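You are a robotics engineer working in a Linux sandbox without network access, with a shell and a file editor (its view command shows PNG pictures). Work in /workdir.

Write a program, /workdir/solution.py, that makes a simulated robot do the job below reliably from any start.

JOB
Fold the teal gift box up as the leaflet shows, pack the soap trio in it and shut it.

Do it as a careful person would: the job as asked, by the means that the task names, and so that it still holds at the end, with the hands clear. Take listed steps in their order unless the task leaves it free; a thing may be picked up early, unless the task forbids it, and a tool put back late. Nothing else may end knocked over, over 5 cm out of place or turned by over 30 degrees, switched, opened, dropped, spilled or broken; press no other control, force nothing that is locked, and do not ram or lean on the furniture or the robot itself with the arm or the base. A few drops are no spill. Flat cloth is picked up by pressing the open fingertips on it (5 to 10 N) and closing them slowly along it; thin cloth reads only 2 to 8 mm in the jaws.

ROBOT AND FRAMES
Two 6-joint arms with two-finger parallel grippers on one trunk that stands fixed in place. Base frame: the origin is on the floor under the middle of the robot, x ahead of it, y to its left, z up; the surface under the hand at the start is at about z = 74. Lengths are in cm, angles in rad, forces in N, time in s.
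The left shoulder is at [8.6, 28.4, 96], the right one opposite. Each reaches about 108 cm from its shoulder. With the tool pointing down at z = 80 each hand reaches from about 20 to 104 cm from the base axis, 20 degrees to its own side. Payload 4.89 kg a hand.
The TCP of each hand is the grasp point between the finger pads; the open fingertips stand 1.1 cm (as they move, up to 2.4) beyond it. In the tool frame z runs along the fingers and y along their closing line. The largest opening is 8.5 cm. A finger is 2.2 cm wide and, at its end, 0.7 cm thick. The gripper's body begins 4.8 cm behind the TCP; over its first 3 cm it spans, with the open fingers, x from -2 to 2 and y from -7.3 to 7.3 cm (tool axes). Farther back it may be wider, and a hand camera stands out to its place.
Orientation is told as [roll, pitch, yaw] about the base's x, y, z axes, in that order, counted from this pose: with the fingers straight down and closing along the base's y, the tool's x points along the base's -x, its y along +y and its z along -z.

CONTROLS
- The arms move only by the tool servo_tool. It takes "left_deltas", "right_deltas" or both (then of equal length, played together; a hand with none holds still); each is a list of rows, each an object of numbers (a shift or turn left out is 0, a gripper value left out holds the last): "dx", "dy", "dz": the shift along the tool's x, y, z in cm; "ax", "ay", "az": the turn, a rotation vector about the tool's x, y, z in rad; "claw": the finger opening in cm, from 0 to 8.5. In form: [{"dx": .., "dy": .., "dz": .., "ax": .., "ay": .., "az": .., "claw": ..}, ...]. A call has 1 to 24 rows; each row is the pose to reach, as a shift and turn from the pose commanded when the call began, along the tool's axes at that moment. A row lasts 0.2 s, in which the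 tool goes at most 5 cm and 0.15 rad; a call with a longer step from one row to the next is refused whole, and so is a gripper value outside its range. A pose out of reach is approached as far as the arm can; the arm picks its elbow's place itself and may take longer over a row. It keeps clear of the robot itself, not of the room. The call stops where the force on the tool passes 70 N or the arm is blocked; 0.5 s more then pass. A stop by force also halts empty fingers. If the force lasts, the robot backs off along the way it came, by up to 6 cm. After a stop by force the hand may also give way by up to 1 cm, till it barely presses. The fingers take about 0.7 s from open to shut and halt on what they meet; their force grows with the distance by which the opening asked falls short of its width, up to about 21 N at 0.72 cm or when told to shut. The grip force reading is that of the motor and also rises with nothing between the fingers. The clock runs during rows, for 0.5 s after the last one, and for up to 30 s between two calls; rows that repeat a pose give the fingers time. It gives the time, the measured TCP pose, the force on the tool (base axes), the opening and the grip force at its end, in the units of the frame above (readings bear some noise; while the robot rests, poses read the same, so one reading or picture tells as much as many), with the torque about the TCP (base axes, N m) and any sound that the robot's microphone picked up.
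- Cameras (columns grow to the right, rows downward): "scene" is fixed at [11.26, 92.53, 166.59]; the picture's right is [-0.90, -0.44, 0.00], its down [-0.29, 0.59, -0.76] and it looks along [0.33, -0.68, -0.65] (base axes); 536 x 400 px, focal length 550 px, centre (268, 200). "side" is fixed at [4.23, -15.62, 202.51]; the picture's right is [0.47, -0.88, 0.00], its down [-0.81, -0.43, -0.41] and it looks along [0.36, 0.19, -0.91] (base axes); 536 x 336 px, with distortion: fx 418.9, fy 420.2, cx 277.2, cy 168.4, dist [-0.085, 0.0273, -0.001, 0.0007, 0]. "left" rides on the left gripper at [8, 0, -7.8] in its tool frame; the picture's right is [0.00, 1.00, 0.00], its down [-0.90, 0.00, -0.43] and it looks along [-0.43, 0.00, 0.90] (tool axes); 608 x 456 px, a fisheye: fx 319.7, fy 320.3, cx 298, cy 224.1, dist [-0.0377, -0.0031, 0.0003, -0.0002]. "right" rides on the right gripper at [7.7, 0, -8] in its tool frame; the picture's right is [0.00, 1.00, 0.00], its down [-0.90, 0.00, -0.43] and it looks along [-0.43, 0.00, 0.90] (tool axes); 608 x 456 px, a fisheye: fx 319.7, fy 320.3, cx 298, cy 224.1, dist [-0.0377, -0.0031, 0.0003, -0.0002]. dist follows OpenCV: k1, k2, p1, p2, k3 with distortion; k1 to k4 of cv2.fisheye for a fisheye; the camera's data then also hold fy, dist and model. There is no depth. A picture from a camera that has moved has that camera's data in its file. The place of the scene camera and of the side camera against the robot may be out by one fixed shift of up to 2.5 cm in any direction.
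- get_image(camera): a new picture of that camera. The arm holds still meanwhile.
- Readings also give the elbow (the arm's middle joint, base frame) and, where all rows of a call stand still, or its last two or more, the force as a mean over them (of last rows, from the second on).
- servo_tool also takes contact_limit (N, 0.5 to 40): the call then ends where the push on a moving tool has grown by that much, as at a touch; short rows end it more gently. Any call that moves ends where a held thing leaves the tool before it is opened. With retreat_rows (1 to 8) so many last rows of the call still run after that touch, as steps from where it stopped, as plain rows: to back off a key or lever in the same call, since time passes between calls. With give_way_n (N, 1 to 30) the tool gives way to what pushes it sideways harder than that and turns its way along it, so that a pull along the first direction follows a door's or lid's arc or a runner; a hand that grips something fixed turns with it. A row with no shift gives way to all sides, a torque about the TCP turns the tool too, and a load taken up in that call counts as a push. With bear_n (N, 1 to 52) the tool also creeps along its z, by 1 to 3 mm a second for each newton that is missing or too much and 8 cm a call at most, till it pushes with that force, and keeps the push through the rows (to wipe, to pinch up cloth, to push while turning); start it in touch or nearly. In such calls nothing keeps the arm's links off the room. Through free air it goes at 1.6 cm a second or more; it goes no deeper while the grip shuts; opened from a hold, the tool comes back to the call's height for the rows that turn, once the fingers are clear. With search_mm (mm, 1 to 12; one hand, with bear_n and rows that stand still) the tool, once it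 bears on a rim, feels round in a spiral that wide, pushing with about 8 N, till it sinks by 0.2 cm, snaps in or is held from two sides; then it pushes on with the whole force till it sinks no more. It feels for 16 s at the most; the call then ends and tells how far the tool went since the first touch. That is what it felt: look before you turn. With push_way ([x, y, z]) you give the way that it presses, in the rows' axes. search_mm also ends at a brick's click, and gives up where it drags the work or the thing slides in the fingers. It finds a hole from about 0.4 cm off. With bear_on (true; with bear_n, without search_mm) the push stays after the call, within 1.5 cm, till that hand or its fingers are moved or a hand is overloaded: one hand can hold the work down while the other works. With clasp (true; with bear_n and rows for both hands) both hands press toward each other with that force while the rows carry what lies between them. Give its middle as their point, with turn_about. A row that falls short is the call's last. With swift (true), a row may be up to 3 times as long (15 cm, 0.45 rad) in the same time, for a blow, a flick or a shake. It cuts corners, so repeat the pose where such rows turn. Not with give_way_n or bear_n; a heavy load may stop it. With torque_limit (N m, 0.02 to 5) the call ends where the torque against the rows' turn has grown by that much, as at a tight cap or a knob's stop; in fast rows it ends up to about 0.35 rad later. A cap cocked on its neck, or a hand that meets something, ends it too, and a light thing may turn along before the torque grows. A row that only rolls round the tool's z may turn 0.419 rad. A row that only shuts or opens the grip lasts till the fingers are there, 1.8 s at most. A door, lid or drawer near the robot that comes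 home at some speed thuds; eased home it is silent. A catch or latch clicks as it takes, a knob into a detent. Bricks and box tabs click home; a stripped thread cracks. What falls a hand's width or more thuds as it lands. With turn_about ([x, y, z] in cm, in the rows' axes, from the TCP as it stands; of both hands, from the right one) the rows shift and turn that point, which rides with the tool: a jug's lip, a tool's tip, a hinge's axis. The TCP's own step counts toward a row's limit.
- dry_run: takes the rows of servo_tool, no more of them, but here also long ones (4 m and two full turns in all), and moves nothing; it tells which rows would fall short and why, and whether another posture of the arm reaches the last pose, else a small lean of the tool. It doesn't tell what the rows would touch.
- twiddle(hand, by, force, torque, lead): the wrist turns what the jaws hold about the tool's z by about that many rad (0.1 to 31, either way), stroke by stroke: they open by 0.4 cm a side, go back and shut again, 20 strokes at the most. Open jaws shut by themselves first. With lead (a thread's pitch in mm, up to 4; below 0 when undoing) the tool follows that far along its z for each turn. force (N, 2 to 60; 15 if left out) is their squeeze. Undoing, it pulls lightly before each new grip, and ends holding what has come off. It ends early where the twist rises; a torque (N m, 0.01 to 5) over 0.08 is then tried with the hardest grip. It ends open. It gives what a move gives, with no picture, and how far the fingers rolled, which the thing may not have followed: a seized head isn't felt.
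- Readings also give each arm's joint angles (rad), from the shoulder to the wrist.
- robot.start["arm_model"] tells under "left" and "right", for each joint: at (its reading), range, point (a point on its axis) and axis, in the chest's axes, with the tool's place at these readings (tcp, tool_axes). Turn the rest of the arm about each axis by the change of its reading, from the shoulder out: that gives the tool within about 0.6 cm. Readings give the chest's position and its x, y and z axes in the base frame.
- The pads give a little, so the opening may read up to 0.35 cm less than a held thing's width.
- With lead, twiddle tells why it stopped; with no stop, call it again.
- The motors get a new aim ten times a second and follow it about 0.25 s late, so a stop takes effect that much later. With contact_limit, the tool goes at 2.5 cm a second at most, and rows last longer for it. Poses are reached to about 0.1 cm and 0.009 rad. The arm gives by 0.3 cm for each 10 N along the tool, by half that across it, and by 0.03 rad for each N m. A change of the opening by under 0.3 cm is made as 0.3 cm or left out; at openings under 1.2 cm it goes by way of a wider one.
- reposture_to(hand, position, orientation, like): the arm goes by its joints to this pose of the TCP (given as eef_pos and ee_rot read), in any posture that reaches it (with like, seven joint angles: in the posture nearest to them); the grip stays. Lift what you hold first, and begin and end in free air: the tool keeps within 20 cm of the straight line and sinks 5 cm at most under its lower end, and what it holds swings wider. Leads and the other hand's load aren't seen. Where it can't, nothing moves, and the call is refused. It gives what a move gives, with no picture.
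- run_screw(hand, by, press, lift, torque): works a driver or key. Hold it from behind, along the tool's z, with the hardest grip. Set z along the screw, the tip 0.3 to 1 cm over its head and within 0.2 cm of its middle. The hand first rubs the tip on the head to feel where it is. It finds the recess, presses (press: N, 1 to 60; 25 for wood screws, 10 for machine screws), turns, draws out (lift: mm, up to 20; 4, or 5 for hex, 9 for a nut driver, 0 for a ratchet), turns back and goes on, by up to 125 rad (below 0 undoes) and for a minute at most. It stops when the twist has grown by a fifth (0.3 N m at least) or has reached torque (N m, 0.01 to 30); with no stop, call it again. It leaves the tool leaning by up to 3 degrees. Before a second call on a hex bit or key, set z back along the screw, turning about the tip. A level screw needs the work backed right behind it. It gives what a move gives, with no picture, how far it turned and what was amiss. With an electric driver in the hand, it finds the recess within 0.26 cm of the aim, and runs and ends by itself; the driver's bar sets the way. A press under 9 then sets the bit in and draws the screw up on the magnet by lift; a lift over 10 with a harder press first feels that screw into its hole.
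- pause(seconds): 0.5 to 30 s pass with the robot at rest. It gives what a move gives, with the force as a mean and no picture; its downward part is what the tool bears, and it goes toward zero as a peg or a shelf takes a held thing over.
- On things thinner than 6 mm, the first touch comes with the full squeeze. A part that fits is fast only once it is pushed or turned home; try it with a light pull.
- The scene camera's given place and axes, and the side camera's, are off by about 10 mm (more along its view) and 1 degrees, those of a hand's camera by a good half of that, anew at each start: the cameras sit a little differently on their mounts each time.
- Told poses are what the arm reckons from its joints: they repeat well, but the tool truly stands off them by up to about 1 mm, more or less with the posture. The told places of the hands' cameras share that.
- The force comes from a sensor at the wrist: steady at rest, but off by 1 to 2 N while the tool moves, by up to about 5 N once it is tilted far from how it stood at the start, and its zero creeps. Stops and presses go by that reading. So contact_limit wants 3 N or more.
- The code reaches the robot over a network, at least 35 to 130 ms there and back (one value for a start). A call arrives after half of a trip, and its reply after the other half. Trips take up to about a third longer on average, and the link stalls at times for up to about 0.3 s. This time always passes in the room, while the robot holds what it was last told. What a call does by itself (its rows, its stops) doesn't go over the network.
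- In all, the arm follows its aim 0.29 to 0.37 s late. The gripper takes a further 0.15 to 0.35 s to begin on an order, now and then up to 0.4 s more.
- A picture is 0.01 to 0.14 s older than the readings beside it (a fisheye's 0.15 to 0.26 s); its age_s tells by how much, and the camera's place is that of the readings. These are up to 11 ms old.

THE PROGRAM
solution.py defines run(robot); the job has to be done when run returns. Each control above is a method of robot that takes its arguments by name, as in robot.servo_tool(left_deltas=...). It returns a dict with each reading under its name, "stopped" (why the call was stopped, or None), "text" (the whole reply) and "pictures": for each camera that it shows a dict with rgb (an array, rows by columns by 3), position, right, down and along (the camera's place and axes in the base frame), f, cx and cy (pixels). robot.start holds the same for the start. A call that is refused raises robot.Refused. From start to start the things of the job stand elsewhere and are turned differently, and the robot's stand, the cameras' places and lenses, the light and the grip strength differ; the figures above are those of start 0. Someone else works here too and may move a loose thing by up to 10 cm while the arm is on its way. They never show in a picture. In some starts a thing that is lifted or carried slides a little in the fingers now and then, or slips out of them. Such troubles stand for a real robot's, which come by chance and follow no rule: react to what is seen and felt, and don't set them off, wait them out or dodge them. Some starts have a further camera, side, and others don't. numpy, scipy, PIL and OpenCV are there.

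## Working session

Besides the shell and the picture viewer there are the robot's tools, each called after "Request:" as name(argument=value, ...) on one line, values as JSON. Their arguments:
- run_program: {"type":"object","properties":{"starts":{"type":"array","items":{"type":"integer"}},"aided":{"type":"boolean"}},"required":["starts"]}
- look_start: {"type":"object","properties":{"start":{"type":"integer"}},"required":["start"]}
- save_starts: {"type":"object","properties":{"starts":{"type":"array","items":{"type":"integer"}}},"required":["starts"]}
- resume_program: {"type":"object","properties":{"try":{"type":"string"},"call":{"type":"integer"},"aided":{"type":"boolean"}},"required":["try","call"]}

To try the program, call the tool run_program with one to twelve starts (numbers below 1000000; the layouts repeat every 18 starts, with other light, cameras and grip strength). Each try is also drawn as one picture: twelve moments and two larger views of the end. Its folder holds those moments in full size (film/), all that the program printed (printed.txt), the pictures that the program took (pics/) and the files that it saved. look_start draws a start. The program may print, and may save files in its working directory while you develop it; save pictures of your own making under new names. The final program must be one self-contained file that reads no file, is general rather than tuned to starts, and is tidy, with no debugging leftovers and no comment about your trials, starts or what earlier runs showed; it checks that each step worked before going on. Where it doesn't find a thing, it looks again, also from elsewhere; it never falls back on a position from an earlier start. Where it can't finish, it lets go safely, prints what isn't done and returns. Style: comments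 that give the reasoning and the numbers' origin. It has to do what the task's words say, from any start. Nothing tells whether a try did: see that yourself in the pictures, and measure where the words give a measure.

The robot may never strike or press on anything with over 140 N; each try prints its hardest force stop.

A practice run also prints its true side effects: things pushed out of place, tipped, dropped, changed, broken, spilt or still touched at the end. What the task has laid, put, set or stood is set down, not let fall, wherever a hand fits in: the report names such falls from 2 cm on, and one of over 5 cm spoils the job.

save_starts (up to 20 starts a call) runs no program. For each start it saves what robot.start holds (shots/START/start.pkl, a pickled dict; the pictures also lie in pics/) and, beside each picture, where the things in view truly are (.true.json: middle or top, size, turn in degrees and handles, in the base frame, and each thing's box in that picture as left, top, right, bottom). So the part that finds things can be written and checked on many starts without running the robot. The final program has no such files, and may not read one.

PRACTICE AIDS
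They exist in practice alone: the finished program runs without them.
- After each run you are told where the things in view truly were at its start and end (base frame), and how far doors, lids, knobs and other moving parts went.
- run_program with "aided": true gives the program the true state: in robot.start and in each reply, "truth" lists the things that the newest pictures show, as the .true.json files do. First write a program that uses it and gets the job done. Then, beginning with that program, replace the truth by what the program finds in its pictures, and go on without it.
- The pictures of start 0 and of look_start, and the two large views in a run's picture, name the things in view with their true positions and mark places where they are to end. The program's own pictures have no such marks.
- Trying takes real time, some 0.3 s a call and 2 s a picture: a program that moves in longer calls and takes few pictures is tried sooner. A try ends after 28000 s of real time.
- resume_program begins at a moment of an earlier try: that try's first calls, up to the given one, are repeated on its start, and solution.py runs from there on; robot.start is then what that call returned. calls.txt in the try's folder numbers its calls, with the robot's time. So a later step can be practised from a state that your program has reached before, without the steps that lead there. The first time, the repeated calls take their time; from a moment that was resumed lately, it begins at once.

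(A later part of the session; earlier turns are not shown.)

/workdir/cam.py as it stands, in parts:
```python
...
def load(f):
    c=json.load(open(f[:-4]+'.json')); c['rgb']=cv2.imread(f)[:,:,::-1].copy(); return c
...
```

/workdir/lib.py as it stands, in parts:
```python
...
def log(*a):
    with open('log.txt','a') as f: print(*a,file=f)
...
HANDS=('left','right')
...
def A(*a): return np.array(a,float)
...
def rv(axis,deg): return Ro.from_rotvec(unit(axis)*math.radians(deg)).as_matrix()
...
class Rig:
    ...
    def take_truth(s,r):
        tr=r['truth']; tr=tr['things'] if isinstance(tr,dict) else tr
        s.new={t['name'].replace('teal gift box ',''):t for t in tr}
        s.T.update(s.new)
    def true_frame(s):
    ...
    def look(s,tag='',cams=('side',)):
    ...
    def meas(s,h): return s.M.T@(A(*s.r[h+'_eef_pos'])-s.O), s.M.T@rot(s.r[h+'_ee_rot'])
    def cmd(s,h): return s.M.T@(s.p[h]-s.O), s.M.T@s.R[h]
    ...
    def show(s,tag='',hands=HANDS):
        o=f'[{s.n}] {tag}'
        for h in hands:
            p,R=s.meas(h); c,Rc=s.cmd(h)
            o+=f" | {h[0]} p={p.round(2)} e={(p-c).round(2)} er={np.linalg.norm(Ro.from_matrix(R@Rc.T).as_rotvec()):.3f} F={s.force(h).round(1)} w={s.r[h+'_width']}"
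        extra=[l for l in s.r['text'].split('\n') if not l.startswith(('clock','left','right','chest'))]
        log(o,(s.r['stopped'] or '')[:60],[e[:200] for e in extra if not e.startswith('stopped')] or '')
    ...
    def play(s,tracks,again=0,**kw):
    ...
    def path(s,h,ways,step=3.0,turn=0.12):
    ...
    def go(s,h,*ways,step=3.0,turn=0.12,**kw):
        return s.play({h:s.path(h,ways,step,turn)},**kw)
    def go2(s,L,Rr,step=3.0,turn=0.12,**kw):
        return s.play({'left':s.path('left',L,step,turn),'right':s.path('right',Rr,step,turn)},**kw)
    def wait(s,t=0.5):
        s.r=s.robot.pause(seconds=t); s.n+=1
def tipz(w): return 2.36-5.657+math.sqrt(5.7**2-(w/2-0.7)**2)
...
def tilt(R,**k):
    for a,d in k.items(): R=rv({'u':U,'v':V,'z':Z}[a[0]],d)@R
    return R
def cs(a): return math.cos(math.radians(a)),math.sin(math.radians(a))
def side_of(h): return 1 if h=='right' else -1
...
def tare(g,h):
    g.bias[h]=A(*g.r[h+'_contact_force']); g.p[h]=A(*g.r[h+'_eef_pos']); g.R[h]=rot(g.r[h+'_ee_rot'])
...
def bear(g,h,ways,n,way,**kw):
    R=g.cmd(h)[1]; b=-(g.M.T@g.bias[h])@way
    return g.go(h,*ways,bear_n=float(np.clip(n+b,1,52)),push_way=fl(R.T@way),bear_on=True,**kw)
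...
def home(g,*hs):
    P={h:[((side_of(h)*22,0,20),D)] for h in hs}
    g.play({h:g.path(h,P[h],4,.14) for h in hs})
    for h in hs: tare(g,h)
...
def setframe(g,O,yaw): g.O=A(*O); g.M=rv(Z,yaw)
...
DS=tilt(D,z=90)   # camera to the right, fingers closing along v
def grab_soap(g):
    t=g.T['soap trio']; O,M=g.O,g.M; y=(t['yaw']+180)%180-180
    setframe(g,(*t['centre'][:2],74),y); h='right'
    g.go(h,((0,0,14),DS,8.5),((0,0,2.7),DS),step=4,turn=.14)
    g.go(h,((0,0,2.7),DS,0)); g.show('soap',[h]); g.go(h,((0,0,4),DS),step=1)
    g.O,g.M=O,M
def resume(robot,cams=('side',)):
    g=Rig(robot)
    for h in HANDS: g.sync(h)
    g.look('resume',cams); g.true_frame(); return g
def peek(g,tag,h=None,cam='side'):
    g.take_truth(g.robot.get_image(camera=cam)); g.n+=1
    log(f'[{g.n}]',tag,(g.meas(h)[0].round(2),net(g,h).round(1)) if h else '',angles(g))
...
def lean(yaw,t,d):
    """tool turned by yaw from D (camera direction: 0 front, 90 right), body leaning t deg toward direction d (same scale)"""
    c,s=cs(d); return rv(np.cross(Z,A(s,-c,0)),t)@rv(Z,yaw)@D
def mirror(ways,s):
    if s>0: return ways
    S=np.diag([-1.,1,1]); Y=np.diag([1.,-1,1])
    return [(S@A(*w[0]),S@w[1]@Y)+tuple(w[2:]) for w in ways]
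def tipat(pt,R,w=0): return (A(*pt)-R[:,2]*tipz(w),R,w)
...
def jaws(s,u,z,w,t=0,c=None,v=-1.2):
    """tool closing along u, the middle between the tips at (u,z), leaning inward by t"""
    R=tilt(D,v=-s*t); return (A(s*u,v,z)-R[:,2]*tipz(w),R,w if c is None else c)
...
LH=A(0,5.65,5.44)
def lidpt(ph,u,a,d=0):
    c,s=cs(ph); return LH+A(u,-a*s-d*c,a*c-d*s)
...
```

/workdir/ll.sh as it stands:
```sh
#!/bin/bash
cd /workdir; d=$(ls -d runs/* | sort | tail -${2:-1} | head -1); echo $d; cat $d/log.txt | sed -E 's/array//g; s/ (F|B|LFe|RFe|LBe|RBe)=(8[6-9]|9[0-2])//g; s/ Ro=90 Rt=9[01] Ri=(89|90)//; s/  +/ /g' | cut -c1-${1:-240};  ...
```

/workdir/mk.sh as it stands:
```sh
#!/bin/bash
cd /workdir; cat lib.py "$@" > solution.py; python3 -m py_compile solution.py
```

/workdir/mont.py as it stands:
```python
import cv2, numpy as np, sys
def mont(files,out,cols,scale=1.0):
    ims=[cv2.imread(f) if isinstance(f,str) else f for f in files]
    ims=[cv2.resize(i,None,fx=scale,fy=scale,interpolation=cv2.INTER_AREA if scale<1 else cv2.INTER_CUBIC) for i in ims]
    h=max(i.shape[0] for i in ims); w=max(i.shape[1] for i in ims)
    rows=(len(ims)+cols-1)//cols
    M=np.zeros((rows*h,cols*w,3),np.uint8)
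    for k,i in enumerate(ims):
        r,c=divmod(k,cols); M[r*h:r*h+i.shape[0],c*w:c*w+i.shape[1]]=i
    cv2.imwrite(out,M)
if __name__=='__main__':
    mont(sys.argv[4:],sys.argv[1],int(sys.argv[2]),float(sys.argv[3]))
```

```bash
cd /workdir; cat >> lib.py <<'EOF'
def twist(ph,th,w=0,u=2,r=1.2,c=None):
    R=tilt(DS,u=ph+th); co,si=cs(th)
    return (lidpt(ph,u,10.97+r*co,r*si)-R[:,2]*tipz(w),R,w if c is None else c)
def wing_ways(ph):
    R=tilt(lean(0,60,90),u=ph)
    return [tipat(lidpt(ph,u,5.3,d),R) for u,d in ((16,-4),(11.4,-3.5),(11.4,-1),(10.9,2),(8.3,3.8),(5.9,3.5),(5.1,2),(5,.2))]
def wall_hold(g,h,n=20,v=-3.2,z=3.3):
    s=side_of(h); j=lambda z,w,c=None:jaws(s,8.975,z,w,0,c,v)
    g.go(h,jaws(s,15,14,3,v=v-2),j(9,3),j(z,3),step=4,turn=.14); tare(g,h)
    g.go(h,*[j(z,1,0)]*4); g.show('pinch',[h])
    bear(g,h,[j(z-.3,1,0)]*5,n,-Z); g.show('pinch hold',[h])
def wall_leave(g,h):
    p,R=g.meas(h); s=side_of(h)
    g.go(h,(p,R),(p,R),(p,R,3),(p,R,3),(p,R,3),(A(p[0],p[1],10),R),(A(s*20,-5,18),R),step=3); tare(g,h)
def lid_back(g,h,ph=-45):
    s=side_of(h); f=lambda ph,d=0:tipat(lidpt(ph,s*5,12.5,.14)-V*(1.2+d),D)
    g.go(h,(A(s*9,-1,20),D,0),f(0,2),step=4); g.go(h,*[f(a) for a in np.linspace(0,ph,6)],step=1.5); peek(g,'lid back',h); g.wait(3)
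    g.go(h,f(ph/2,1),f(ph/2,4),(A(s*22,0,22),D),step=3); peek(g,'lid rest',h)
def pack(g):
    h='right'; t=g.T['soap trio']; O,M=g.O,g.M; y=(t['yaw']+180)%180-180
    setframe(g,(*t['centre'][:2],74),y)
    g.go(h,((0,0,14),DS,8.5),((0,0,3),DS),step=4,turn=.14); tare(g,h)
    g.go(h,((0,0,3),DS,0)); g.show('soap',[h]); g.go(h,((0,0,4.5),DS),step=1)
    g.O,g.M=O,M
    g.go(h,((20,-.6,4.5),DS),((18,-.6,9.7),DS),((0,-.6,9.7),DS),((0,-.4,3.8),DS),step=2); peek(g,'in',h)
    g.go(h,((0,-.4,2.8),DS),step=.15,contact_limit=4); p=g.meas(h)[0]; peek(g,'down',h)
    g.go(h,*[(p,DS,6.3)]*4,(p+8*Z,DS),(A(12,-3,20),DS),step=2); peek(g,'packed',h)
def do_twist(g,h,ph):
    p,R,_=twist(ph,0,7)
    g.go(h,(p-R[:,2]*7,R,7),twist(ph,0,7),step=3,turn=.14); tare(g,h)
    g.go(h,twist(ph,0,3),*[twist(ph,0)]*4); peek(g,'gripped w=%s'%g.r[h+'_width'],h)
    for seg in (((ph,0),(-45,40)),((-45,40),(-48,80)),((-48,80),(-48,120))):
        g.go(h,*[twist(*x) for x in np.linspace(*seg,7)[1:]],step=1.5); peek(g,'twist w=%s'%g.r[h+'_width'],h)
    g.wait(5)
    g.go(h,*[twist(*x) for x in np.linspace((-48,120),(-10,80),7)[1:]],twist(12,62),step=1.5); peek(g,'up',h)
    g.go(h,twist(-5,70),*[twist(-5,70,5)]*3); p,R=g.cmd(h); g.go(h,(p-R[:,2]*7,R),(A(16,0,26),DS),(A(22,0,22),D,0),step=3,turn=.14); peek(g,'twisted',h)
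def do_wing(g,h,ph):
    W=mirror(wing_ways(ph),side_of(h)); p,R,_=W[0]
    g.go(h,(p-R[:,2]*6+4*Z,R,0),W[0],W[1],step=4,turn=.14); tare(g,h)
    g.go(h,*W[2:5],step=1.2); peek(g,'wing 90',h); g.go(h,*W[5:],step=1.2); peek(g,'wing top',h); g.wait(5); peek(g,'held',h)
    p=W[-1][0]; n=lidpt(ph,0,0,1)-LH
    g.go(h,(p+n*5.5,R),(p+n*6.5,R),(p+n*6.5-R[:,2]*10,R),(A(side_of(h)*24,-3,22),D),step=3,turn=.14); peek(g,'wing rest',h)
EOF
cat > e1.py <<'EOF'
def run(robot):
    g=resume(robot,('left','right','side'))
    lid_back(g,'left'); wall_leave(g,'right')
    g.go('right',((30,10,25),D),step=4); g.look('',('right','left','side')); g.true_frame()
    pack(g); g.look('',('right','left','side')); g.true_frame(); ph=g.T['lid']['now']
    wall_hold(g,'left'); do_twist(g,'right',ph); ph=g.T['lid']['now']
    do_wing(g,'right',ph); wall_leave(g,'left'); wall_hold(g,'right'); do_wing(g,'left',ph); wall_leave(g,'right')
    g.look('',('right','left','side'))
EOF
./mk.sh e1.py
```

```text
(no output)
```

Request:
resume_program(try="053_start1", call=323, aided=true)

```text
start 1: the program ran to its end; ended at 590 s after 71 calls; force stops 0; side effects: none; picture: runs/054_start1/film.png
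truly, at the start (base frame, cm): teal gift box middle [39.3, 22.1, 74.1], turned -88.0 degrees; soap trio middle [49.3, -8.7, 75.4], turned -147.0 degrees; teal gift box inside top [39.7, 22.1, 74.3], turned -88.0 degrees; teal gift box right lid wing middle [56.1, 12.5, 74.1], turned to 0.0 degrees (shut 90.0, open 0.0); teal gift box right back ear middle [47.8, 10.9, 74.1], turned to 0.0 degrees (shut 90.0, open 0.0); leaflet middle [81.5, 4.7, 87.3], turned -91.0 degrees; teal gift box left lid wing middle [55.5, 32.7, 74.1], turned to 0.0 degrees (shut 90.0, open 0.0); teal gift box left back ear middle [47.1, 33.8, 74.1], turned to 0.0 degrees (shut 90.0, open 0.0); teal gift box left inner wall middle [38.8, 40.0, 74.1], turned to 0.0 degrees (shut 90.0, open 0.0); teal gift box right inner wall middle [39.8, 4.2, 74.1], turned to 0.0 degrees (shut 90.0, open 0.0); teal gift box right wall top middle [39.7, 7.2, 74.1], turned to 0.0 degrees (shut 90.0, open 0.0); teal gift box left wall top middle [38.8, 37.1, 74.1], turned to 0.0 degrees (shut 90.0, open 0.0); teal gift box right outer wall middle [39.6, 10.1, 74.1], turned to -0.0 degrees (shut 90.0, open 0.0); teal gift box left outer wall middle [38.9, 34.1, 74.1], turned to -0.0 degrees (shut 90.0, open 0.0); teal gift box lid middle [55.7, 22.6, 74.1], turned to -0.0 degrees (shut 90.0, open 0.0); teal gift box back wall middle [47.6, 22.4, 74.1], turned to -0.0 degrees (shut 90.0, open 0.0)
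truly, at the end (base frame, cm): teal gift box middle [41.0, 4.1, 74.1], turned -86.0 degrees; soap trio middle [40.6, 4.1, 75.7], turned -86.0 degrees; teal gift box inside top [41.4, 4.1, 74.3], turned -86.0 degrees; teal gift box right lid wing middle [46.1, -3.4, 85.3], turned to 100.9 degrees (shut 90.0, open 0.0); teal gift box right wall top middle [41.6, -4.9, 79.5], turned to 90.5 degrees (shut 90.0, open 0.0); teal gift box right outer wall middle [41.6, -5.2, 76.8], turned to 89.5 degrees (shut 90.0, open 0.0); teal gift box right inner wall middle [41.6, -4.5, 76.8], turned to 88.7 degrees (shut 90.0, open 0.0); teal gift box right back ear middle [44.8, -4.7, 76.7], turned to 89.5 degrees (shut 90.0, open 0.0); teal gift box left lid wing middle [45.1, 12.2, 85.3], turned to 101.1 degrees (shut 90.0, open 0.0); teal gift box left wall top middle [40.5, 13.1, 79.4], turned to 94.6 degrees (shut 90.0, open 0.0); teal gift box tuck flap middle [46.4, 4.5, 91.8], turned to 55.9 degrees (shut 90.0, open 0.0); teal gift box left outer wall middle [40.4, 13.5, 76.8], turned to 89.5 degrees (shut 90.0, open 0.0); teal gift box lid middle [47.5, 4.5, 84.9], turned to -6.6 degrees (shut 90.0, open 0.0); teal gift box left inner wall middle [40.5, 12.8, 76.8], turned to 85.8 degrees (shut 90.0, open 0.0); teal gift box left back ear middle [43.7, 13.3, 76.7], turned to 89.5 degrees (shut 90.0, open 0.0); teal gift box front wall middle [35.4, 3.8, 76.8], turned to 90.0 degrees (shut 90.0, open 0.0)
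truly, parts that move: teal gift box right lid wing turns from 90 (shut) to 0 (open) degrees: 0 at the start, 0 to 171.5 on the way, 100.9 at the end; teal gift box right back ear turns from 90 (shut) to 0 (open) degrees: 0 at the start, 0 to 89.6 on the way, 89.5 at the end; teal gift box left lid wing turns from 90 (shut) to 0 (open) degrees: 0 at the start, 0 to 172 on the way, 101.1 at the end; teal gift box left back ear turns from 90 (shut) to 0 (open) degrees: 0 at the start, 0 to 89.9 on the way, 89.5 at the end; teal gift box left inner wall turns from 90 (shut) to 0 (open) degrees: 0 at the start, -13.6 to 106.6 on the way, 85.8 at the end; teal gift box right inner wall turns from 90 (shut) to 0 (open) degrees: 0 at the start, 0 to 90.3 on the way, 88.7 at the end; teal gift box right wall top turns from 90 (shut) to 0 (open) degrees: 0 at the start, 0 to 93 on the way, 90.5 at the end; teal gift box left wall top turns from 90 (shut) to 0 (open) degrees: 0 at the start, -0.3 to 117.4 on the way, 94.6 at the end
```

```bash
cd /workdir; sed -i 's/s\/ Ro=90 Rt=9\[01\] Ri=(89|90)\/\//s\/ [RL]o=(89|9[01]) [RL]t=(8[5-9]|9[0-6]) [RL]i=(8[4-9]|9[0-5])\/\/g/' ll.sh; ./ll.sh 220
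```

```text
runs/054_start1
[3] LOOK resume: ([40.8, 4.0, 74.2], -87.0, 0) lid=1 Lw=0 Rw=0
[6] lid back (([-5.02, 13.24, 16.7 ]), ([ 0.8, -1.1, 1.5])) Lt=95 Li=86 lid=-40 tuck=-7
[9] lid rest (([-21.96, 0.02, 21.96]), ([-0.2, -0.2, 0.5])) lid=-20
[14] LOOK : ([40.7, 3.9, 74.1], -87.0, 0) Ro=90 Rt=92 lid=-20 Lw=0 Rw=0 tuck=-7
[16] soap | r p=[-0.01 0.01 2.96] e=[-0.01 0.01 -0.04] er=0.002 F=[ 0.2 -0.7 0.5] w=5.4 
[20] in (([ 0. , -0.47, 3.63]), ([-0.9, 0.1, -1.9])) lid=-20
[22] down (([-0.01, -0.49, 3.31]), ([-0.3, 0.3, -1.7])) lid=-20
[24] packed (([12.01, -2.96, 19.95]), ([ 0.1, -0.2, -0.3])) Lo=90 Lt=95 lid=-20 tuck=-7
[27] LOOK : ([40.7, 3.9, 74.1], -87.0, 0) Lo=90 Lt=95 lid=-20 Lw=0 Rw=0 tuck=-7
[29] pinch | l p=[-9.01 -3.2 5.66] e=[-0.03 0. -0.04] er=0.007 F=[-0.3 -0.1 0.7] w=0.96 
[30] pinch hold | l p=[-9. -3.2 5.66] e=[-0.04 -0.06 0.51] er=0.007 F=[-2.9 -4. 18. ] w=0.96 
[33] gripped w=0.32 (([ 1.99, 10.77, 19.05]), ([-2.4, 0.3, 0.8])) Ri=88 lid=-20
[35] twist w=0.28 (([ 2.04, 13.75, 16.94]), ([-1.8, 0.1, 3.5])) Ri=88 lid=-41 tuck=39
[37] twist w=0.28 (([ 2.05, 11.96, 16.04]), ([1.1, 1.7, 4.4])) Rt=92 lid=-43 tuck=78
[39] twist w=0.32 (([ 2.04, 10.5 , 14.12]), ([-2.8, 4.7, 6.7])) Rt=92 lid=-44 tuck=118
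[42] up (([ 2.23, 0.08, 17.24]), ([4.4, 7.6, 5.3])) Rt=92 Ri=88 lid=9 tuck=64
[45] twisted (([22.05, 0.01, 21.96]), ([-0.7, 0.4, 0.3])) Ri=88 lid=-5 tuck=69
[48] wing 90 (([10.51, 2.55, 12.29]), ([4.8, 2.2, 0.5])) lid=5 Rw=92
[50] wing top (([ 6.97, 6.04, 11.92]), ([-1. , -2.4, 0.6])) lid=-16 Rw=172 tuck=56
[52] held (([ 6.98, 6.04, 11.92]), ([-0.8, -2. , 0.8])) lid=-16 Rw=172 tuck=56
[54] wing rest (([24.01, -2.93, 22. ]), ([-2.9, -1.1, 2.1])) Rt=92 Ri=88 lid=-7 tuck=56
[57] pinch | r p=[ 8.98 -3.2 5.69] e=[ 0. -0. -0.01] er=0.003 F=[-0.1 -0.2 -0.2] w=0.96 
[58] pinch hold | r p=[ 8.94 -3.19 5.66] e=[ 0.05 -0.07 0.64] er=0.001 F=[ 3.4 -5.6 21.1] w=0.96 
[61] wing 90 (([-10.5 , 2.46, 12.18]), ([-2.2, 1.5, -1.6])) lid=-3 Lw=98 Rw=101
[63] wing top (([-7.05, 6.01, 11.85]), ([ 1.1, -2.3, -1.1])) Lt=95 Li=86 lid=-16 Lw=172 Rw=101 tuck=56
[65] held (([-7.06, 6.06, 11.85]), ([ 0.8, -1.3, -0.3])) Lt=95 Li=86 lid=-16 Lw=172 Rw=101 tuck=56
[67] wing rest (([-24.07, -2.99, 21.91]), ([ 1.5, 0. , -2.4])) Lt=95 Li=86 lid=-7 Rw=101 tuck=56
[71] LOOK : ([41.0, 4.1, 74.1], -86.0, 0) lid=-7 Lw=101 Rw=101 tuck=56
```

```bash
cd /workdir; cat >> lib.py <<'EOF'
def vdie(ph,th,b=2.8,r=2.8,extra=0,dw=0,about='B',off=0):
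    B=lidpt(ph,0,10.97-b,-.14); F=lidpt(ph,0,10.97+r*cs(th)[0]+.14*cs(th)[1],r*cs(th)[1]-.14*cs(th)[0])
    y=B-F; w=np.linalg.norm(y)+dw; t=math.degrees(math.atan2(y[2],y[1]))+extra; R=tilt(DS,u=t); y=rv(U,t)@V
    return ((B-y*w/2 if about=='B' else F+y*w/2)-R[:,2]*tipz(w)+off,R,w)
def do_shut(g,h,ph):
    def run(tag,*W,step=1):
        for k,w in enumerate(W):
            g.go(h,w,step=step); peek(g,'%s %d w=%s'%(tag,k,g.r[h+'_width']),h)
            log('      box',(g.M.T@(A(*g.T['teal gift box']['centre'])-g.O)).round(1),g.T['teal gift box']['tilt'])
    p,R,w=vdie(ph,60,extra=20,about='F')
    g.go(h,(p+A(8,0,8),DS,w),(p+A(0,2,5),R),(p+A(0,.7,2),R),step=4,turn=.14); tare(g,h)
    k=-.15*Z
    run('fold',vdie(ph,60,extra=20,about='F'),vdie(0,85,extra=8,about='F',off=k),vdie(3,100,off=k),vdie(6,112,off=k))
    run('carry',*[vdie(a,112,off=k) for a in (15,25,35,45,53,60,66,72)])
    run('press',vdie(75,105,extra=-20,dw=.6),vdie(78,105,extra=-40,dw=2),*[vdie(a,105,extra=37.5-a,dw=2) for a in (82,86,89,91,93)])
    g.wait(2); p,R=g.cmd(h); run('off',(p+.5*Z,R),(p+2*Z,R),(p+8*Z,R))
EOF
cat > e1.py <<'EOF'
def run(robot):
    g=resume(robot,('left','right','side'))
    do_shut(g,'right',-7)
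    home(g,'right'); g.wait(10); g.look('',('right','left','side'))
EOF
./mk.sh e1.py; tail -1 runs/054_start1/calls.txt; python3 -c "
from lib import *
for a in [(72,112),(75,105,2.8,2.8,-20,.6),(78,105,2.8,2.8,-40,2),(90,105,2.8,2.8,37.5-90,2)]: x=vdie(*a); print(x[0].round(2),x[1][:,2].round(2),round(x[2],2))"
```

```text
394 590.1 s get_image
[ 0.   -4.83  8.89] [ 0.    0.62 -0.79] 3.36
[ 0.   -4.89  9.18] [ 0.    0.3  -0.95] 4.23
[ 0.   -5.15  9.25] [ 0.    0.01 -1.  ] 5.63
[ 0.   -5.34  7.58] [ 0.  0. -1.] 5.63
```

Request:
resume_program(try="054_start1", call=394, aided=true)

```text
start 1: the program ran to its end; ended at 642 s after 54 calls; force stops 0; side effects: none; picture: runs/055_start1/film.png
truly, at the start (base frame, cm): teal gift box middle [39.3, 22.1, 74.1], turned -88.0 degrees; soap trio middle [49.3, -8.7, 75.4], turned -147.0 degrees; teal gift box inside top [39.7, 22.1, 74.3], turned -88.0 degrees; teal gift box right lid wing middle [56.1, 12.5, 74.1], turned to 0.0 degrees (shut 90.0, open 0.0); teal gift box right back ear middle [47.8, 10.9, 74.1], turned to 0.0 degrees (shut 90.0, open 0.0); leaflet middle [81.5, 4.7, 87.3], turned -91.0 degrees; teal gift box left lid wing middle [55.5, 32.7, 74.1], turned to 0.0 degrees (shut 90.0, open 0.0); teal gift box left back ear middle [47.1, 33.8, 74.1], turned to 0.0 degrees (shut 90.0, open 0.0); teal gift box left inner wall middle [38.8, 40.0, 74.1], turned to 0.0 degrees (shut 90.0, open 0.0); teal gift box right inner wall middle [39.8, 4.2, 74.1], turned to 0.0 degrees (shut 90.0, open 0.0); teal gift box right wall top middle [39.7, 7.2, 74.1], turned to 0.0 degrees (shut 90.0, open 0.0); teal gift box left wall top middle [38.8, 37.1, 74.1], turned to 0.0 degrees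 (shut 90.0, open 0.0); teal gift box right outer wall middle [39.6, 10.1, 74.1], turned to -0.0 degrees (shut 90.0, open 0.0); teal gift box left outer wall middle [38.9, 34.1, 74.1], turned to -0.0 degrees (shut 90.0, open 0.0); teal gift box lid middle [55.7, 22.6, 74.1], turned to -0.0 degrees (shut 90.0, open 0.0); teal gift box back wall middle [47.6, 22.4, 74.1], turned to -0.0 degrees (shut 90.0, open 0.0)
truly, at the end (base frame, cm): teal gift box right wall top middle [41.7, -4.8, 79.5], turned to 90.5 degrees (shut 90.0, open 0.0); teal gift box right outer wall middle [41.7, -5.2, 76.8], turned to 89.5 degrees (shut 90.0, open 0.0); teal gift box right inner wall middle [41.7, -4.5, 76.8], turned to 88.7 degrees (shut 90.0, open 0.0); teal gift box right lid wing middle [41.7, -3.7, 77.4], turned to 100.7 degrees (shut 90.0, open 0.0); teal gift box left wall top middle [40.6, 13.2, 79.4], turned to 94.5 degrees (shut 90.0, open 0.0); teal gift box left outer wall middle [40.6, 13.5, 76.8], turned to 89.5 degrees (shut 90.0, open 0.0); teal gift box left inner wall middle [40.7, 12.8, 76.8], turned to 85.8 degrees (shut 90.0, open 0.0); teal gift box left lid wing middle [40.7, 12.0, 77.4], turned to 101.0 degrees (shut 90.0, open 0.0); teal gift box lid middle [41.2, 4.2, 79.3], turned to 91.0 degrees (shut 90.0, open 0.0); teal gift box back wall middle [46.8, 4.5, 76.8], turned to 91.0 degrees (shut 90.0, open 0.0); teal gift box tuck flap middle [35.8, 3.9, 76.8], turned to 88.5 degrees (shut 90.0, open 0.0); teal gift box front wall middle [35.5, 3.8, 76.8], turned to 89.4 degrees (shut 90.0, open 0.0)
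truly, parts that move: teal gift box right lid wing turns from 90 (shut) to 0 (open) degrees: 0 at the start, 0 to 171.5 on the way, 100.7 at the end; teal gift box right back ear turns from 90 (shut) to 0 (open) degrees: 0 at the start, 0 to 89.5 on the way, 89.5 at the end; teal gift box left lid wing turns from 90 (shut) to 0 (open) degrees: 0 at the start, 0 to 172 on the way, 101 at the end; teal gift box left back ear turns from 90 (shut) to 0 (open) degrees: 0 at the start, 0 to 89.6 on the way, 89.5 at the end; teal gift box left inner wall turns from 90 (shut) to 0 (open) degrees: 0 at the start, 0 to 86 on the way, 85.8 at the end; teal gift box right inner wall turns from 90 (shut) to 0 (open) degrees: 0 at the start, 0 to 88.8 on the way, 88.7 at the end; teal gift box right wall top turns from 90 (shut) to 0 (open) degrees: 0 at the start, 0 to 93 on the way, 90.5 at the end; teal gift box left wall top turns from 90 (shut) to 0 (open) degrees: 0 at the start, 0 to 95 on the way, 94.5 at the end
```

```bash
cd /workdir; ./ll.sh 220 | sed -E 's/ [RL][oti]=(8[4-9]|9[0-6])//g' | paste -sd' ' | sed 's/ \[\([0-9]*\)\] /\n[\1] /g'
```

```text
runs/055_start1
[3] LOOK resume: ([41.0, 4.1, 74.1], -86.0, 0) lid=-7 Lw=101 Rw=101 tuck=56
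[6] fold 0 w=5.04 (([-0.01, 8.14, 17.77]), ([0.3, 0.2, 0.4])) lid=-6 Lw=101 Rw=101 tuck=59  box [ 0. -0. 0.1] 0
[8] fold 1 w=4.36 (([-0.01, 5.99, 17.06]), ([-1.4, 0.1, 1.8])) lid=2 Lw=101 Rw=101 tuck=82  box [ 0. -0. 0.1] 0
[10] fold 2 w=3.84 (([ 0.04, 5.26, 16.56]), ([ 0.1, -0. , 3.1])) lid=4 Lw=101 Rw=101 tuck=97  box [ 0. -0. 0.1] 0
[12] fold 3 w=3.48 (([ 0.04, 4.56, 16.45]), ([ 0.2, -0.5, 3.7])) lid=7 Lw=101 Rw=101 tuck=110  box [ 0. -0. 0.1] 0
[14] carry 0 w=3.44 (([ 0.05, 2.83, 16.14]), ([-1.2, -0.5, 3.8])) lid=16 Lw=101 Rw=101 tuck=109  box [ 0. -0. 0.1] 0
[16] carry 1 w=3.4 (([ 0.04, 1.05, 15.5 ]), ([ 0. , -0.8, 3.6])) lid=22 Lw=101 Rw=101 tuck=110  box [ 0. -0. 0.1] 0
[18] carry 2 w=3.44 (([ 0.05, -0.61, 14.5 ]), ([-1.3, 0.1, 3.3])) lid=32 Lw=101 Rw=101 tuck=112  box [ 0. -0. 0.1] 0
[20] carry 3 w=3.48 (([ 0.03, -2.11, 13.31]), ([-1.5, 0.6, 2.3])) lid=42 Lw=101 Rw=101 tuck=111  box [ 0. -0. 0.1] 0
[22] carry 4 w=3.48 (([ 0.01, -3.14, 12.15]), ([-1.9, 0.9, 3. ])) lid=50 Lw=101 Rw=101 tuck=110  box [0. 0.1 0.1] 0
[24] carry 5 w=3.48 (([ 0.01, -3.84, 11.03]), ([-1. , -0.3, 3.5])) lid=57 Lw=101 Rw=101 tuck=109  box [-0.1 0.2 0.1] 0
[26] carry 6 w=3.48 (([ 0.04, -4.46, 9.93]), ([-1.3, 0.7, 2.9])) lid=64 Lw=101 Rw=101 tuck=106  box [0. 0.2 0.1] 0
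[28] carry 7 w=3.48 (([-0.01, -4.84, 8.87]), ([-2. , 1.2, 2.8])) lid=70 Lw=101 Rw=101 tuck=103  box [-0.1 0.4 0.1] 0
[30] press 0 w=4.28 (([ 0.05, -4.85, 9.27]), ([-0.8, 1.1, 1.3])) lid=72 Lw=101 Rw=101 tuck=102  box [-0.1 0.3 0.1] 0
[32] press 1 w=5.72 (([ 0.04, -5.09, 9.47]), ([-1.6, 0.8, 2.6])) lid=74 Lw=101 Rw=101 tuck=101  box [-0.1 0.2 0.1] 0
[34] press 2 w=5.68 (([ 0.04, -5.19, 8.91]), ([-1.8, -0.5, 3.6])) lid=79 Lw=101 Rw=101 tuck=99  box [-0.1 0.2 0.1] 0
[36] press 3 w=5.68 (([ 0.02, -5.25, 8.34]), ([-0.6, -0.6, 3.5])) lid=83 Lw=101 Rw=101 tuck=96  box [-0.1 0.2 0.1] 0
[38] press 4 w=5.68 (([ 0.01, -5.26, 7.9 ]), ([-0.6, -1. , 3.7])) lid=86 Lw=101 Rw=101 tuck=93  box [-0.1 0.2 0.1] 0
[40] press 5 w=5.68 (([ 0.01, -5.3 , 7.56]), ([-1.3, -0.9, 3.7])) lid=89 Lw=101 Rw=101 tuck=91  box [-0.1 0.2 0.1] 0
[42] press 6 w=5.68 (([ 0.03, -5.26, 7.32]), ([-1. , -0.2, 3. ])) lid=91 Lw=101 Rw=101 tuck=89  box [-0.1 0.2 0.1] 0
[45] off 0 w=5.68 (([ 0.05, -5.32, 7.75]), ([-1.1, -0. , 0.5])) lid=91 Lw=101 Rw=101 tuck=88  box [-0.1 0.2 0.1] 0
[47] off 1 w=5.68 (([ 0.02, -5.3 , 9.2 ]), ([-1.5, -0.5, 0.2])) lid=91 Lw=101 Rw=101 tuck=88  box [-0.1 0.2 0.1] 0
[49] off 2 w=5.68 (([ 0.04, -5.3 , 15.21]), ([-1.3, -0.6, 0.2])) lid=91 Lw=101 Rw=101 tuck=88  box [-0.1 0.2 0.1] 0
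[54] LOOK : ([41.2, 4.2, 74.1], -87.0, 0) lid=91 Lw=101 Rw=101 tuck=88
```

```bash
cd /workdir; python3 -c "
from mont import mont; import glob
f=sorted(glob.glob('runs/055_start1/pics/*.png'))[-3:]; print(f); mont(f,'v/a.png',3,0.8)"; grep -c . runs/055_start1/calls.txt; grep heard runs/055_start1/log.txt
```

```text
['runs/055_start1/pics/504_right.png', 'runs/055_start1/pics/505_left.png', 'runs/055_start1/pics/506_side.png']
448
```

View /workdir/v/a.png

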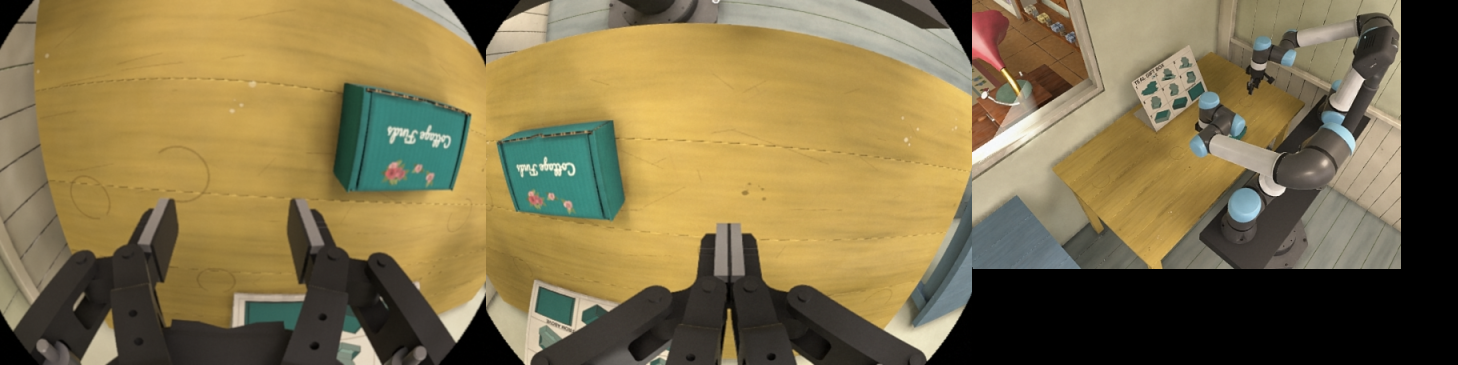

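```bash
cd /workdir; ls shots/0 shots/0/pics; cat cam.py mont.py; python3 - <<'EOF'
import json,glob,pickle
for k in range(18):
    T={}
    for f in glob.glob(f'shots/{k}/pics/*.true.json'):
        d=json.load(open(f)); d=d['things'] if isinstance(d,dict) else d
        for t in d: T[t['name']]=t
    s=pickle.load(open(f'shots/{k}/start.pkl','rb'))
    g=lambda n:(T[n]['centre'][:2],T[n].get('yaw'),T[n].get('size')) if n in T else None
    print(k,g('teal gift box'),g('soap trio'),g('leaflet'),list(s['pictures'])[3:],s['left_eef_pos'],s['right_eef_pos'])
print(s['pictures']['left'].keys())
EOF
```

```text
shots/0:
pics
start.pkl

shots/0/pics:
000_left.json
000_left.png
000_left.true.json
000_right.json
000_right.png
000_right.true.json
000_scene.json
000_scene.png
000_scene.true.json
000_side.json
000_side.png
000_side.true.json
import numpy as np, cv2, json
def load(f):
    c=json.load(open(f[:-4]+'.json')); c['rgb']=cv2.imread(f)[:,:,::-1].copy(); return c
def project(c,P):
    d=np.asarray(P,float)-np.array(c['position'])
    x=d@np.array(c['right']);y=d@np.array(c['down']);z=d@np.array(c['along'])
    if c.get('model')=='fisheye':
        r=np.hypot(x,y); t=np.arctan2(r,z); k=c['dist']; t2=t*t
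        td=t*(1+t2*(k[0]+t2*(k[1]+t2*(k[2]+t2*k[3])))); s=td/np.maximum(r,1e-9); a,b=x*s,y*s
    else:
        a,b=x/z,y/z
        if 'dist' in c:
            k1,k2,p1,p2,k3=c['dist']; r2=a*a+b*b; s=1+r2*(k1+r2*(k2+r2*k3))
            a,b=a*s+2*p1*a*b+p2*(r2+2*a*a),b*s+p1*(r2+2*b*b)+2*p2*a*b
    return np.stack([c['cx']+c['f']*a,c['cy']+c.get('fy',c['f'])*b],-1)
def ortho(c,O,U,V,ur,vr,ppc=20,grid=0):
    us=np.arange(ur[0],ur[1],1/ppc); vs=np.arange(vr[1],vr[0],-1/ppc)
    P=np.array(O)+us[None,:,None]*np.array(U)+vs[:,None,None]*np.array(V)
    q=project(c,P).astype(np.float32)
    im=cv2.remap(c['rgb'],q[...,0],q[...,1],cv2.INTER_CUBIC)[:,:,::-1].copy()
    if grid:
        ov=im.copy()
        for u in range(int(np.ceil(ur[0])),int(ur[1])+1,grid):
            x=int(round((u-ur[0])*ppc)); cv2.line(ov,(x,0),(x,im.shape[0]),(0,255,255) if u%5==0 else (255,255,255),1)
            if u%5==0: cv2.putText(im,str(u),(x+2,12),0,.45,(0,0,255),2)
        for v in range(int(np.ceil(vr[0])),int(vr[1])+1,grid):
            y=int(round((vr[1]-v)*ppc)); cv2.line(ov,(0,y),(im.shape[1],y),(0,255,255) if v%5==0 else (255,255,255),1)
            if v%5==0: cv2.putText(im,str(v),(2,y-2),0,.45,(0,0,255),2)
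        im=cv2.addWeighted(im,.75,ov,.25,0)
    return im
import cv2, numpy as np, sys
def mont(files,out,cols,scale=1.0):
    ims=[cv2.imread(f) if isinstance(f,str) else f for f in files]
    ims=[cv2.resize(i,None,fx=scale,fy=scale,interpolation=cv2.INTER_AREA if scale<1 else cv2.INTER_CUBIC) for i in ims]
    h=max(i.shape[0] for i in ims); w=max(i.shape[1] for i in ims)
    rows=(len(ims)+cols-1)//cols
    M=np.zeros((rows*h,cols*w,3),np.uint8)
    for k,i in enumerate(ims):
        r,c=divmod(k,cols); M[r*h:r*h+i.shape[0],c*w:c*w+i.shape[1]]=i
    cv2.imwrite(out,M)
if __name__=='__main__':
    mont(sys.argv[4:],sys.argv[1],int(sys.argv[2]),float(sys.argv[3]))
0 ([36.2, 11.1], -74.0, [18.6, 11.3, 0.3]) ([38.7, -21.2], 115.0, [12.6, 5.4, 2.8]) ([76.9, 11.1], -79.0, [42.0, 19.3, 26.5]) ['side'] [61.71, 38.88, 107.75] [51.31, -22.47, 105.85]
1 ([39.3, 22.1], -88.0, [18.6, 11.3, 0.3]) ([49.3, -8.7], -147.0, [12.6, 5.4, 2.8]) ([81.5, 4.7], -91.0, [42.0, 19.3, 26.5]) ['side'] [54.6, 52.55, 102.59] [56.0, -0.64, 104.98]
2 ([31.6, 16.9], -99.0, [18.6, 11.3, 0.3]) ([42.2, -14.7], 129.0, [12.6, 5.4, 2.8]) ([78.1, 14.4], -90.0, [42.0, 19.3, 26.5]) ['side'] [53.53, 36.29, 105.38] [64.08, -11.19, 98.41]
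3 ([34.5, 9.0], -108.0, [18.6, 11.3, 0.3]) ([44.5, -20.2], -88.0, [12.6, 5.4, 2.8]) ([74.5, 20.4], -86.0, [42.0, 19.3, 26.5]) ['side'] [70.81, 32.29, 98.33] [69.61, -21.24, 101.27]
4 ([37.4, 13.7], -102.0, [18.6, 11.3, 0.3]) ([40.7, -26.1], 121.0, [12.6, 5.4, 2.8]) ([86.0, 3.6], -92.0, [42.0, 19.3, 26.5]) ['side'] [61.4, 27.53, 104.48] [54.78, -11.84, 106.88]
5 ([33.2, 17.2], -87.0, [18.6, 11.3, 0.3]) ([31.6, -17.4], -171.0, [12.6, 5.4, 2.8]) ([76.7, 8.9], -91.0, [42.0, 19.3, 26.5]) ['side'] [60.44, 37.96, 107.39] [55.85, -4.5, 103.31]
6 ([77.3, 11.4], -69.0, [18.6, 11.3, 0.3]) ([81.0, -21.4], -41.0, [12.6, 5.4, 2.8]) None ['side'] [67.49, 38.63, 103.9] [53.81, -15.45, 107.72]
7 ([42.8, 21.1], -15.0, [18.6, 11.3, 0.3]) ([34.3, -10.8], -141.0, [12.6, 5.4, 2.8]) ([74.7, 9.3], -87.0, [42.0, 19.3, 26.5]) ['side'] [47.99, 41.83, 107.81] [55.86, -4.71, 101.72]
8 ([67.3, 10.7], -133.0, [18.6, 11.3, 0.3]) ([62.0, -16.8], -141.0, [12.6, 5.4, 2.8]) None ['side'] [56.08, 34.72, 105.11] [61.83, -23.54, 102.55]
9 ([36.3, 21.9], -64.0, [18.6, 11.3, 0.3]) ([41.3, -13.3], -110.0, [12.6, 5.4, 2.8]) ([75.9, 16.0], -97.0, [42.0, 19.3, 26.5]) ['side'] [59.18, 48.53, 97.5] [55.91, -3.8, 107.88]
10 ([37.4, 15.5], -50.0, [18.6, 11.3, 0.3]) ([28.7, -15.0], -106.0, [12.6, 5.4, 2.8]) ([76.7, 13.0], -92.0, [42.0, 19.3, 26.5]) ['side'] [49.85, 33.54, 105.62] [55.81, -4.91, 106.21]
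11 ([31.5, 12.4], -97.0, [18.6, 11.3, 0.3]) ([41.8, -17.0], 92.0, [12.6, 5.4, 2.8]) ([72.3, 18.8], -79.0, [42.0, 19.3, 26.5]) ['side'] [50.12, 34.6, 107.04] [61.5, -11.09, 105.77]
12 ([39.0, 10.3], -74.0, [18.6, 11.3, 0.3]) ([53.6, -15.5], -149.0, [12.6, 5.4, 2.8]) ([85.1, 19.0], -83.0, [42.0, 19.3, 26.5]) ['side'] [57.5, 34.07, 105.24] [57.35, -23.91, 104.46]
13 ([38.1, 16.4], -96.0, [18.6, 11.3, 0.3]) ([63.5, -7.1], -12.0, [12.6, 5.4, 2.8]) None ['side'] [48.52, 42.29, 100.22] [55.62, -6.52, 107.04]
14 ([42.5, 16.5], -122.0, [18.6, 11.3, 0.3]) ([54.9, -9.7], -3.0, [12.6, 5.4, 2.8]) ([79.9, 13.9], -90.0, [42.0, 19.3, 26.5]) ['side'] [46.92, 38.62, 105.41] [55.74, -5.53, 105.83]
15 ([49.0, 21.1], -41.0, [18.6, 11.3, 0.3]) ([56.2, -27.8], -109.0, [12.6, 5.4, 2.8]) ([86.7, 16.2], -91.0, [42.0, 19.3, 26.5]) ['side'] [64.1, 41.26, 98.06] [54.36, -13.48, 105.79]
16 ([44.3, 18.9], -124.0, [18.6, 11.3, 0.3]) ([56.5, -22.8], -163.0, [12.6, 5.4, 2.8]) ([81.4, 3.4], -89.0, [42.0, 19.3, 26.5]) ['side'] [62.86, 32.63, 101.83] [58.13, -14.87, 99.04]
17 ([37.8, 12.1], -124.0, [18.6, 11.3, 0.3]) ([46.7, -15.9], -94.0, [12.6, 5.4, 2.8]) None ['side'] [63.63, 36.2, 104.32] [53.13, -17.98, 98.28]
dict_keys(['position', 'right', 'down', 'along', 'f', 'cx', 'cy', 'fy', 'dist', 'model', 'age_s', 'rgb'])
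```

```bash
cd /workdir; python3 -c "
from mont import mont
mont([f'shots/{k}/pics/000_scene.png' for k in range(18)],'v/a.png',5,0.6)"
```

```text
(no output)
```

View /workdir/v/a.png

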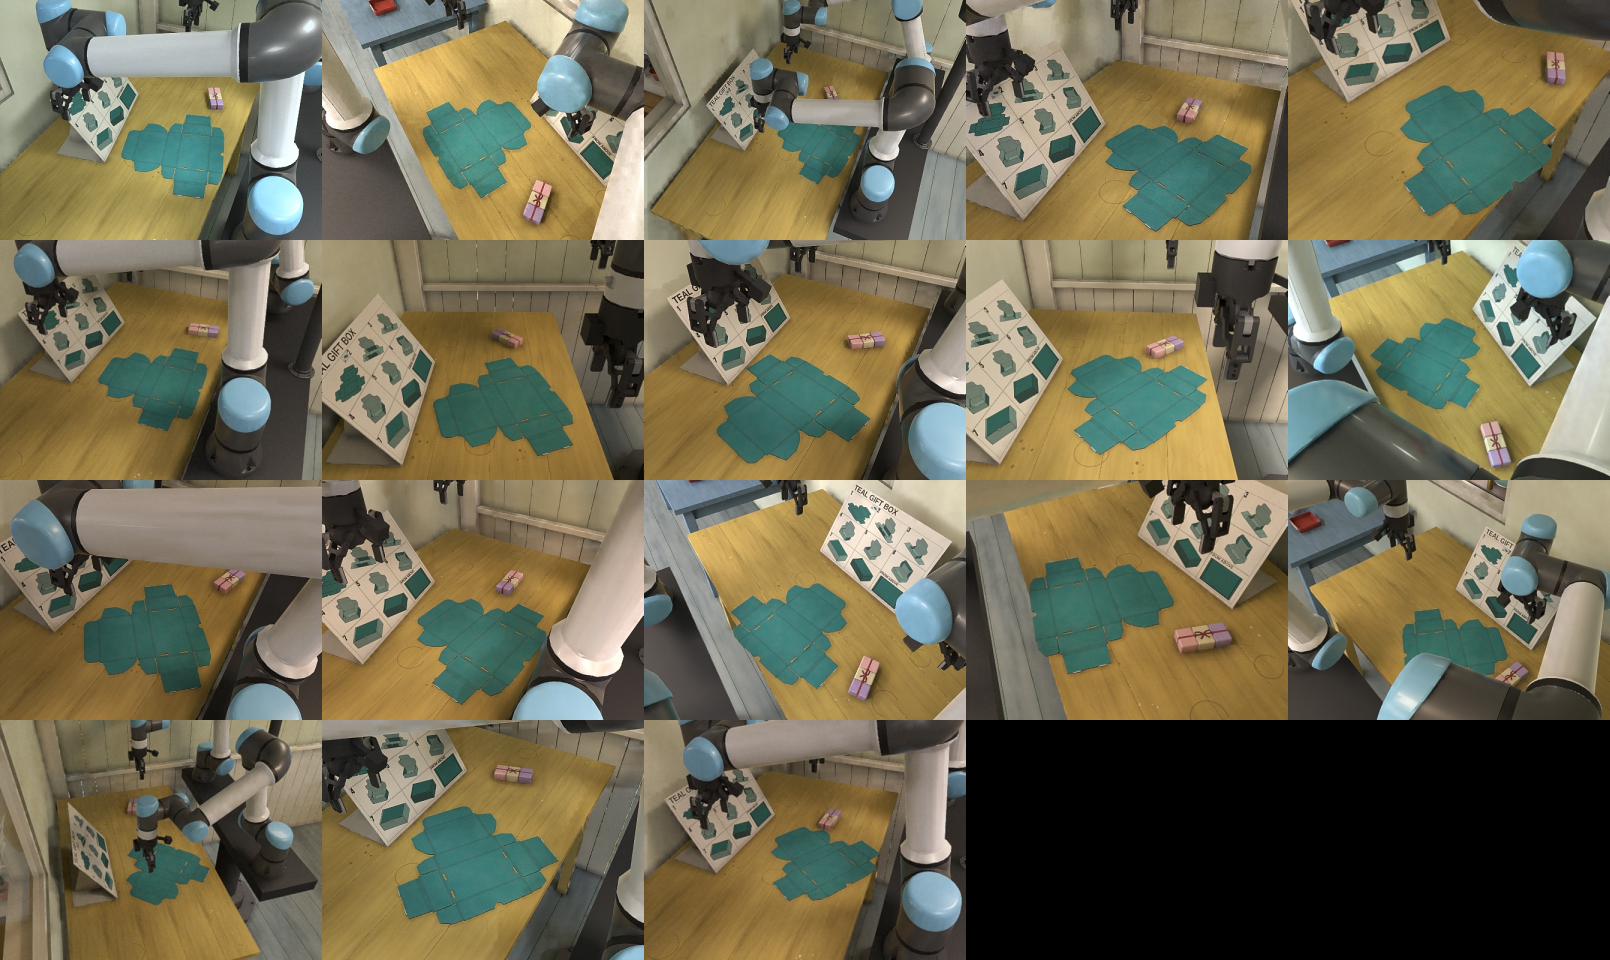

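```bash
cd /workdir; python3 - <<'EOF'
import json,glob,pickle
print([ [t['centre'][2] for t in (lambda d:d['things'] if isinstance(d,dict) else d)(json.load(open(f'shots/{k}/pics/000_scene.true.json'))) if t['name'] in('teal gift box',)] for k in range(18)])
for k in (0,6,8,13):
    s=pickle.load(open(f'shots/{k}/start.pkl','rb')); c=s['pictures']['left']; print(k,s['chest position'],c['f'],c['cx'],c['cy'],c['dist'],c['rgb'].shape,type(c['position']))
EOF
cat > e1.py <<'EOF'
import json
def shot(g,tag,cams):
    N={}
    for c in cams:
        r=g.robot.get_image(camera=c); g.take_truth(r); N.update(g.new)
    g.new=N
    with open('truth.jsonl','a') as f: print(json.dumps(dict(tag=tag,T=N)),file=f)
    log(tag,[(k,N[k]['centre'],N[k].get('yaw')) for k in ('teal gift box','soap trio','leaflet') if k in N])
def run(robot):
    g=Rig(robot); B=rv(Z,-90)
    g.play({h:g.path(h,[((38,-22*side_of(h),106),B@D,0)],4,.14) for h in HANDS}); shot(g,'survey',HANDS+('scene',))
    g.true_frame(); O=g.O.copy(); yaw=g.T['teal gift box']['yaw']
    setframe(g,(0,0,0),0)
    if O[0]>55:
        g.play({h:g.path(h,[((65,-22*side_of(h),106),B@D,0)],4,.14) for h in HANDS}); shot(g,'survey2',HANDS)
    x=min(g.T['leaflet']['centre'][0]-42.2,O[0]+5) if 'leaflet' in g.T else O[0]
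    if O[0]>55: x=O[0]-4
    grab_soap(g); g.go('right',((x+12,-31,78),B@DS),((x+12,-31,76.75),),step=2); p,R=g.cmd('right'); g.go('right',*[(p,R,8.5)]*3,(p+12*Z,),((x,-26,94),B@D,0),step=4,turn=.14)
    h='left'; turn=-90-yaw; P=A(0,4,0); z=74.28+tipz(8.5)
    p=O+rv(Z,yaw)@P; p[2]=z; R=rv(Z,-turn/2)@B@D
    g.go(h,(p+12*Z,R,8.5),(p+1.2*Z,R),(p+1.2*Z,R),step=4,turn=.14); tare(g,h)
    g.go(h,(p-1*Z,R),step=.2,contact_limit=3); g.show('touch',[h])
    bear(g,h,[g.cmd(h)]*3,12,-Z); shot(g,'pressed',('right',))
    for k in range(3):
        g.true_frame(); O=g.O.copy(); yaw=math.degrees(math.atan2(g.M[1,0],g.M[0,0])); setframe(g,(0,0,0),0)
        p,R=g.cmd(h); Q=rv(Z,-90-yaw); q=A(x,0,74)+Q@(p-O)
        bear(g,h,[(q,Q@R)],12,-Z,step=.8,turn=.05); g.show('drag',[h]); shot(g,'dragged',('right',))
    p,R=g.cmd(h); g.go(h,(p+8*Z,R)); setframe(g,(x,0,74),-90); home(g,*HANDS); g.go2([(A(-22,0,20),D,0)],[(A(22,0,20),D,0)]); shot(g,'home',HANDS)
    for tag,p,R in (('side',A(16,6,20),DS),('tilt',A(12,-2,16),lean(45,25,80))):
        g.go2(mirror([(p,R)],-1),[(p,R)],step=4,turn=.14); g.show(tag); shot(g,tag,HANDS)
EOF
./mk.sh e1.py
```

```text
[[74.1], [74.1], [74.1], [74.1], [74.1], [74.1], [74.1], [74.1], [74.1], [74.1], [74.1], [74.1], [74.1], [74.1], [74.1], [74.1], [74.1], [74.1]]
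0 [-0.01, -0.01, 96.01] 319.7 298.0 224.1 [-0.0377 -0.0031  0.0003 -0.0002] (456, 608, 3) <class 'numpy.ndarray'>
6 [-0.01, -0.01, 96.01] 319.7 298.0 224.1 [-0.0377 -0.0031  0.0003 -0.0002] (456, 608, 3) <class 'numpy.ndarray'>
8 [0.01, -0.0, 96.0] 319.7 298.0 224.1 [-0.0377 -0.0031  0.0003 -0.0002] (456, 608, 3) <class 'numpy.ndarray'>
13 [0.02, -0.0, 96.0] 319.7 298.0 224.1 [-0.0377 -0.0031  0.0003 -0.0002] (456, 608, 3) <class 'numpy.ndarray'>
```

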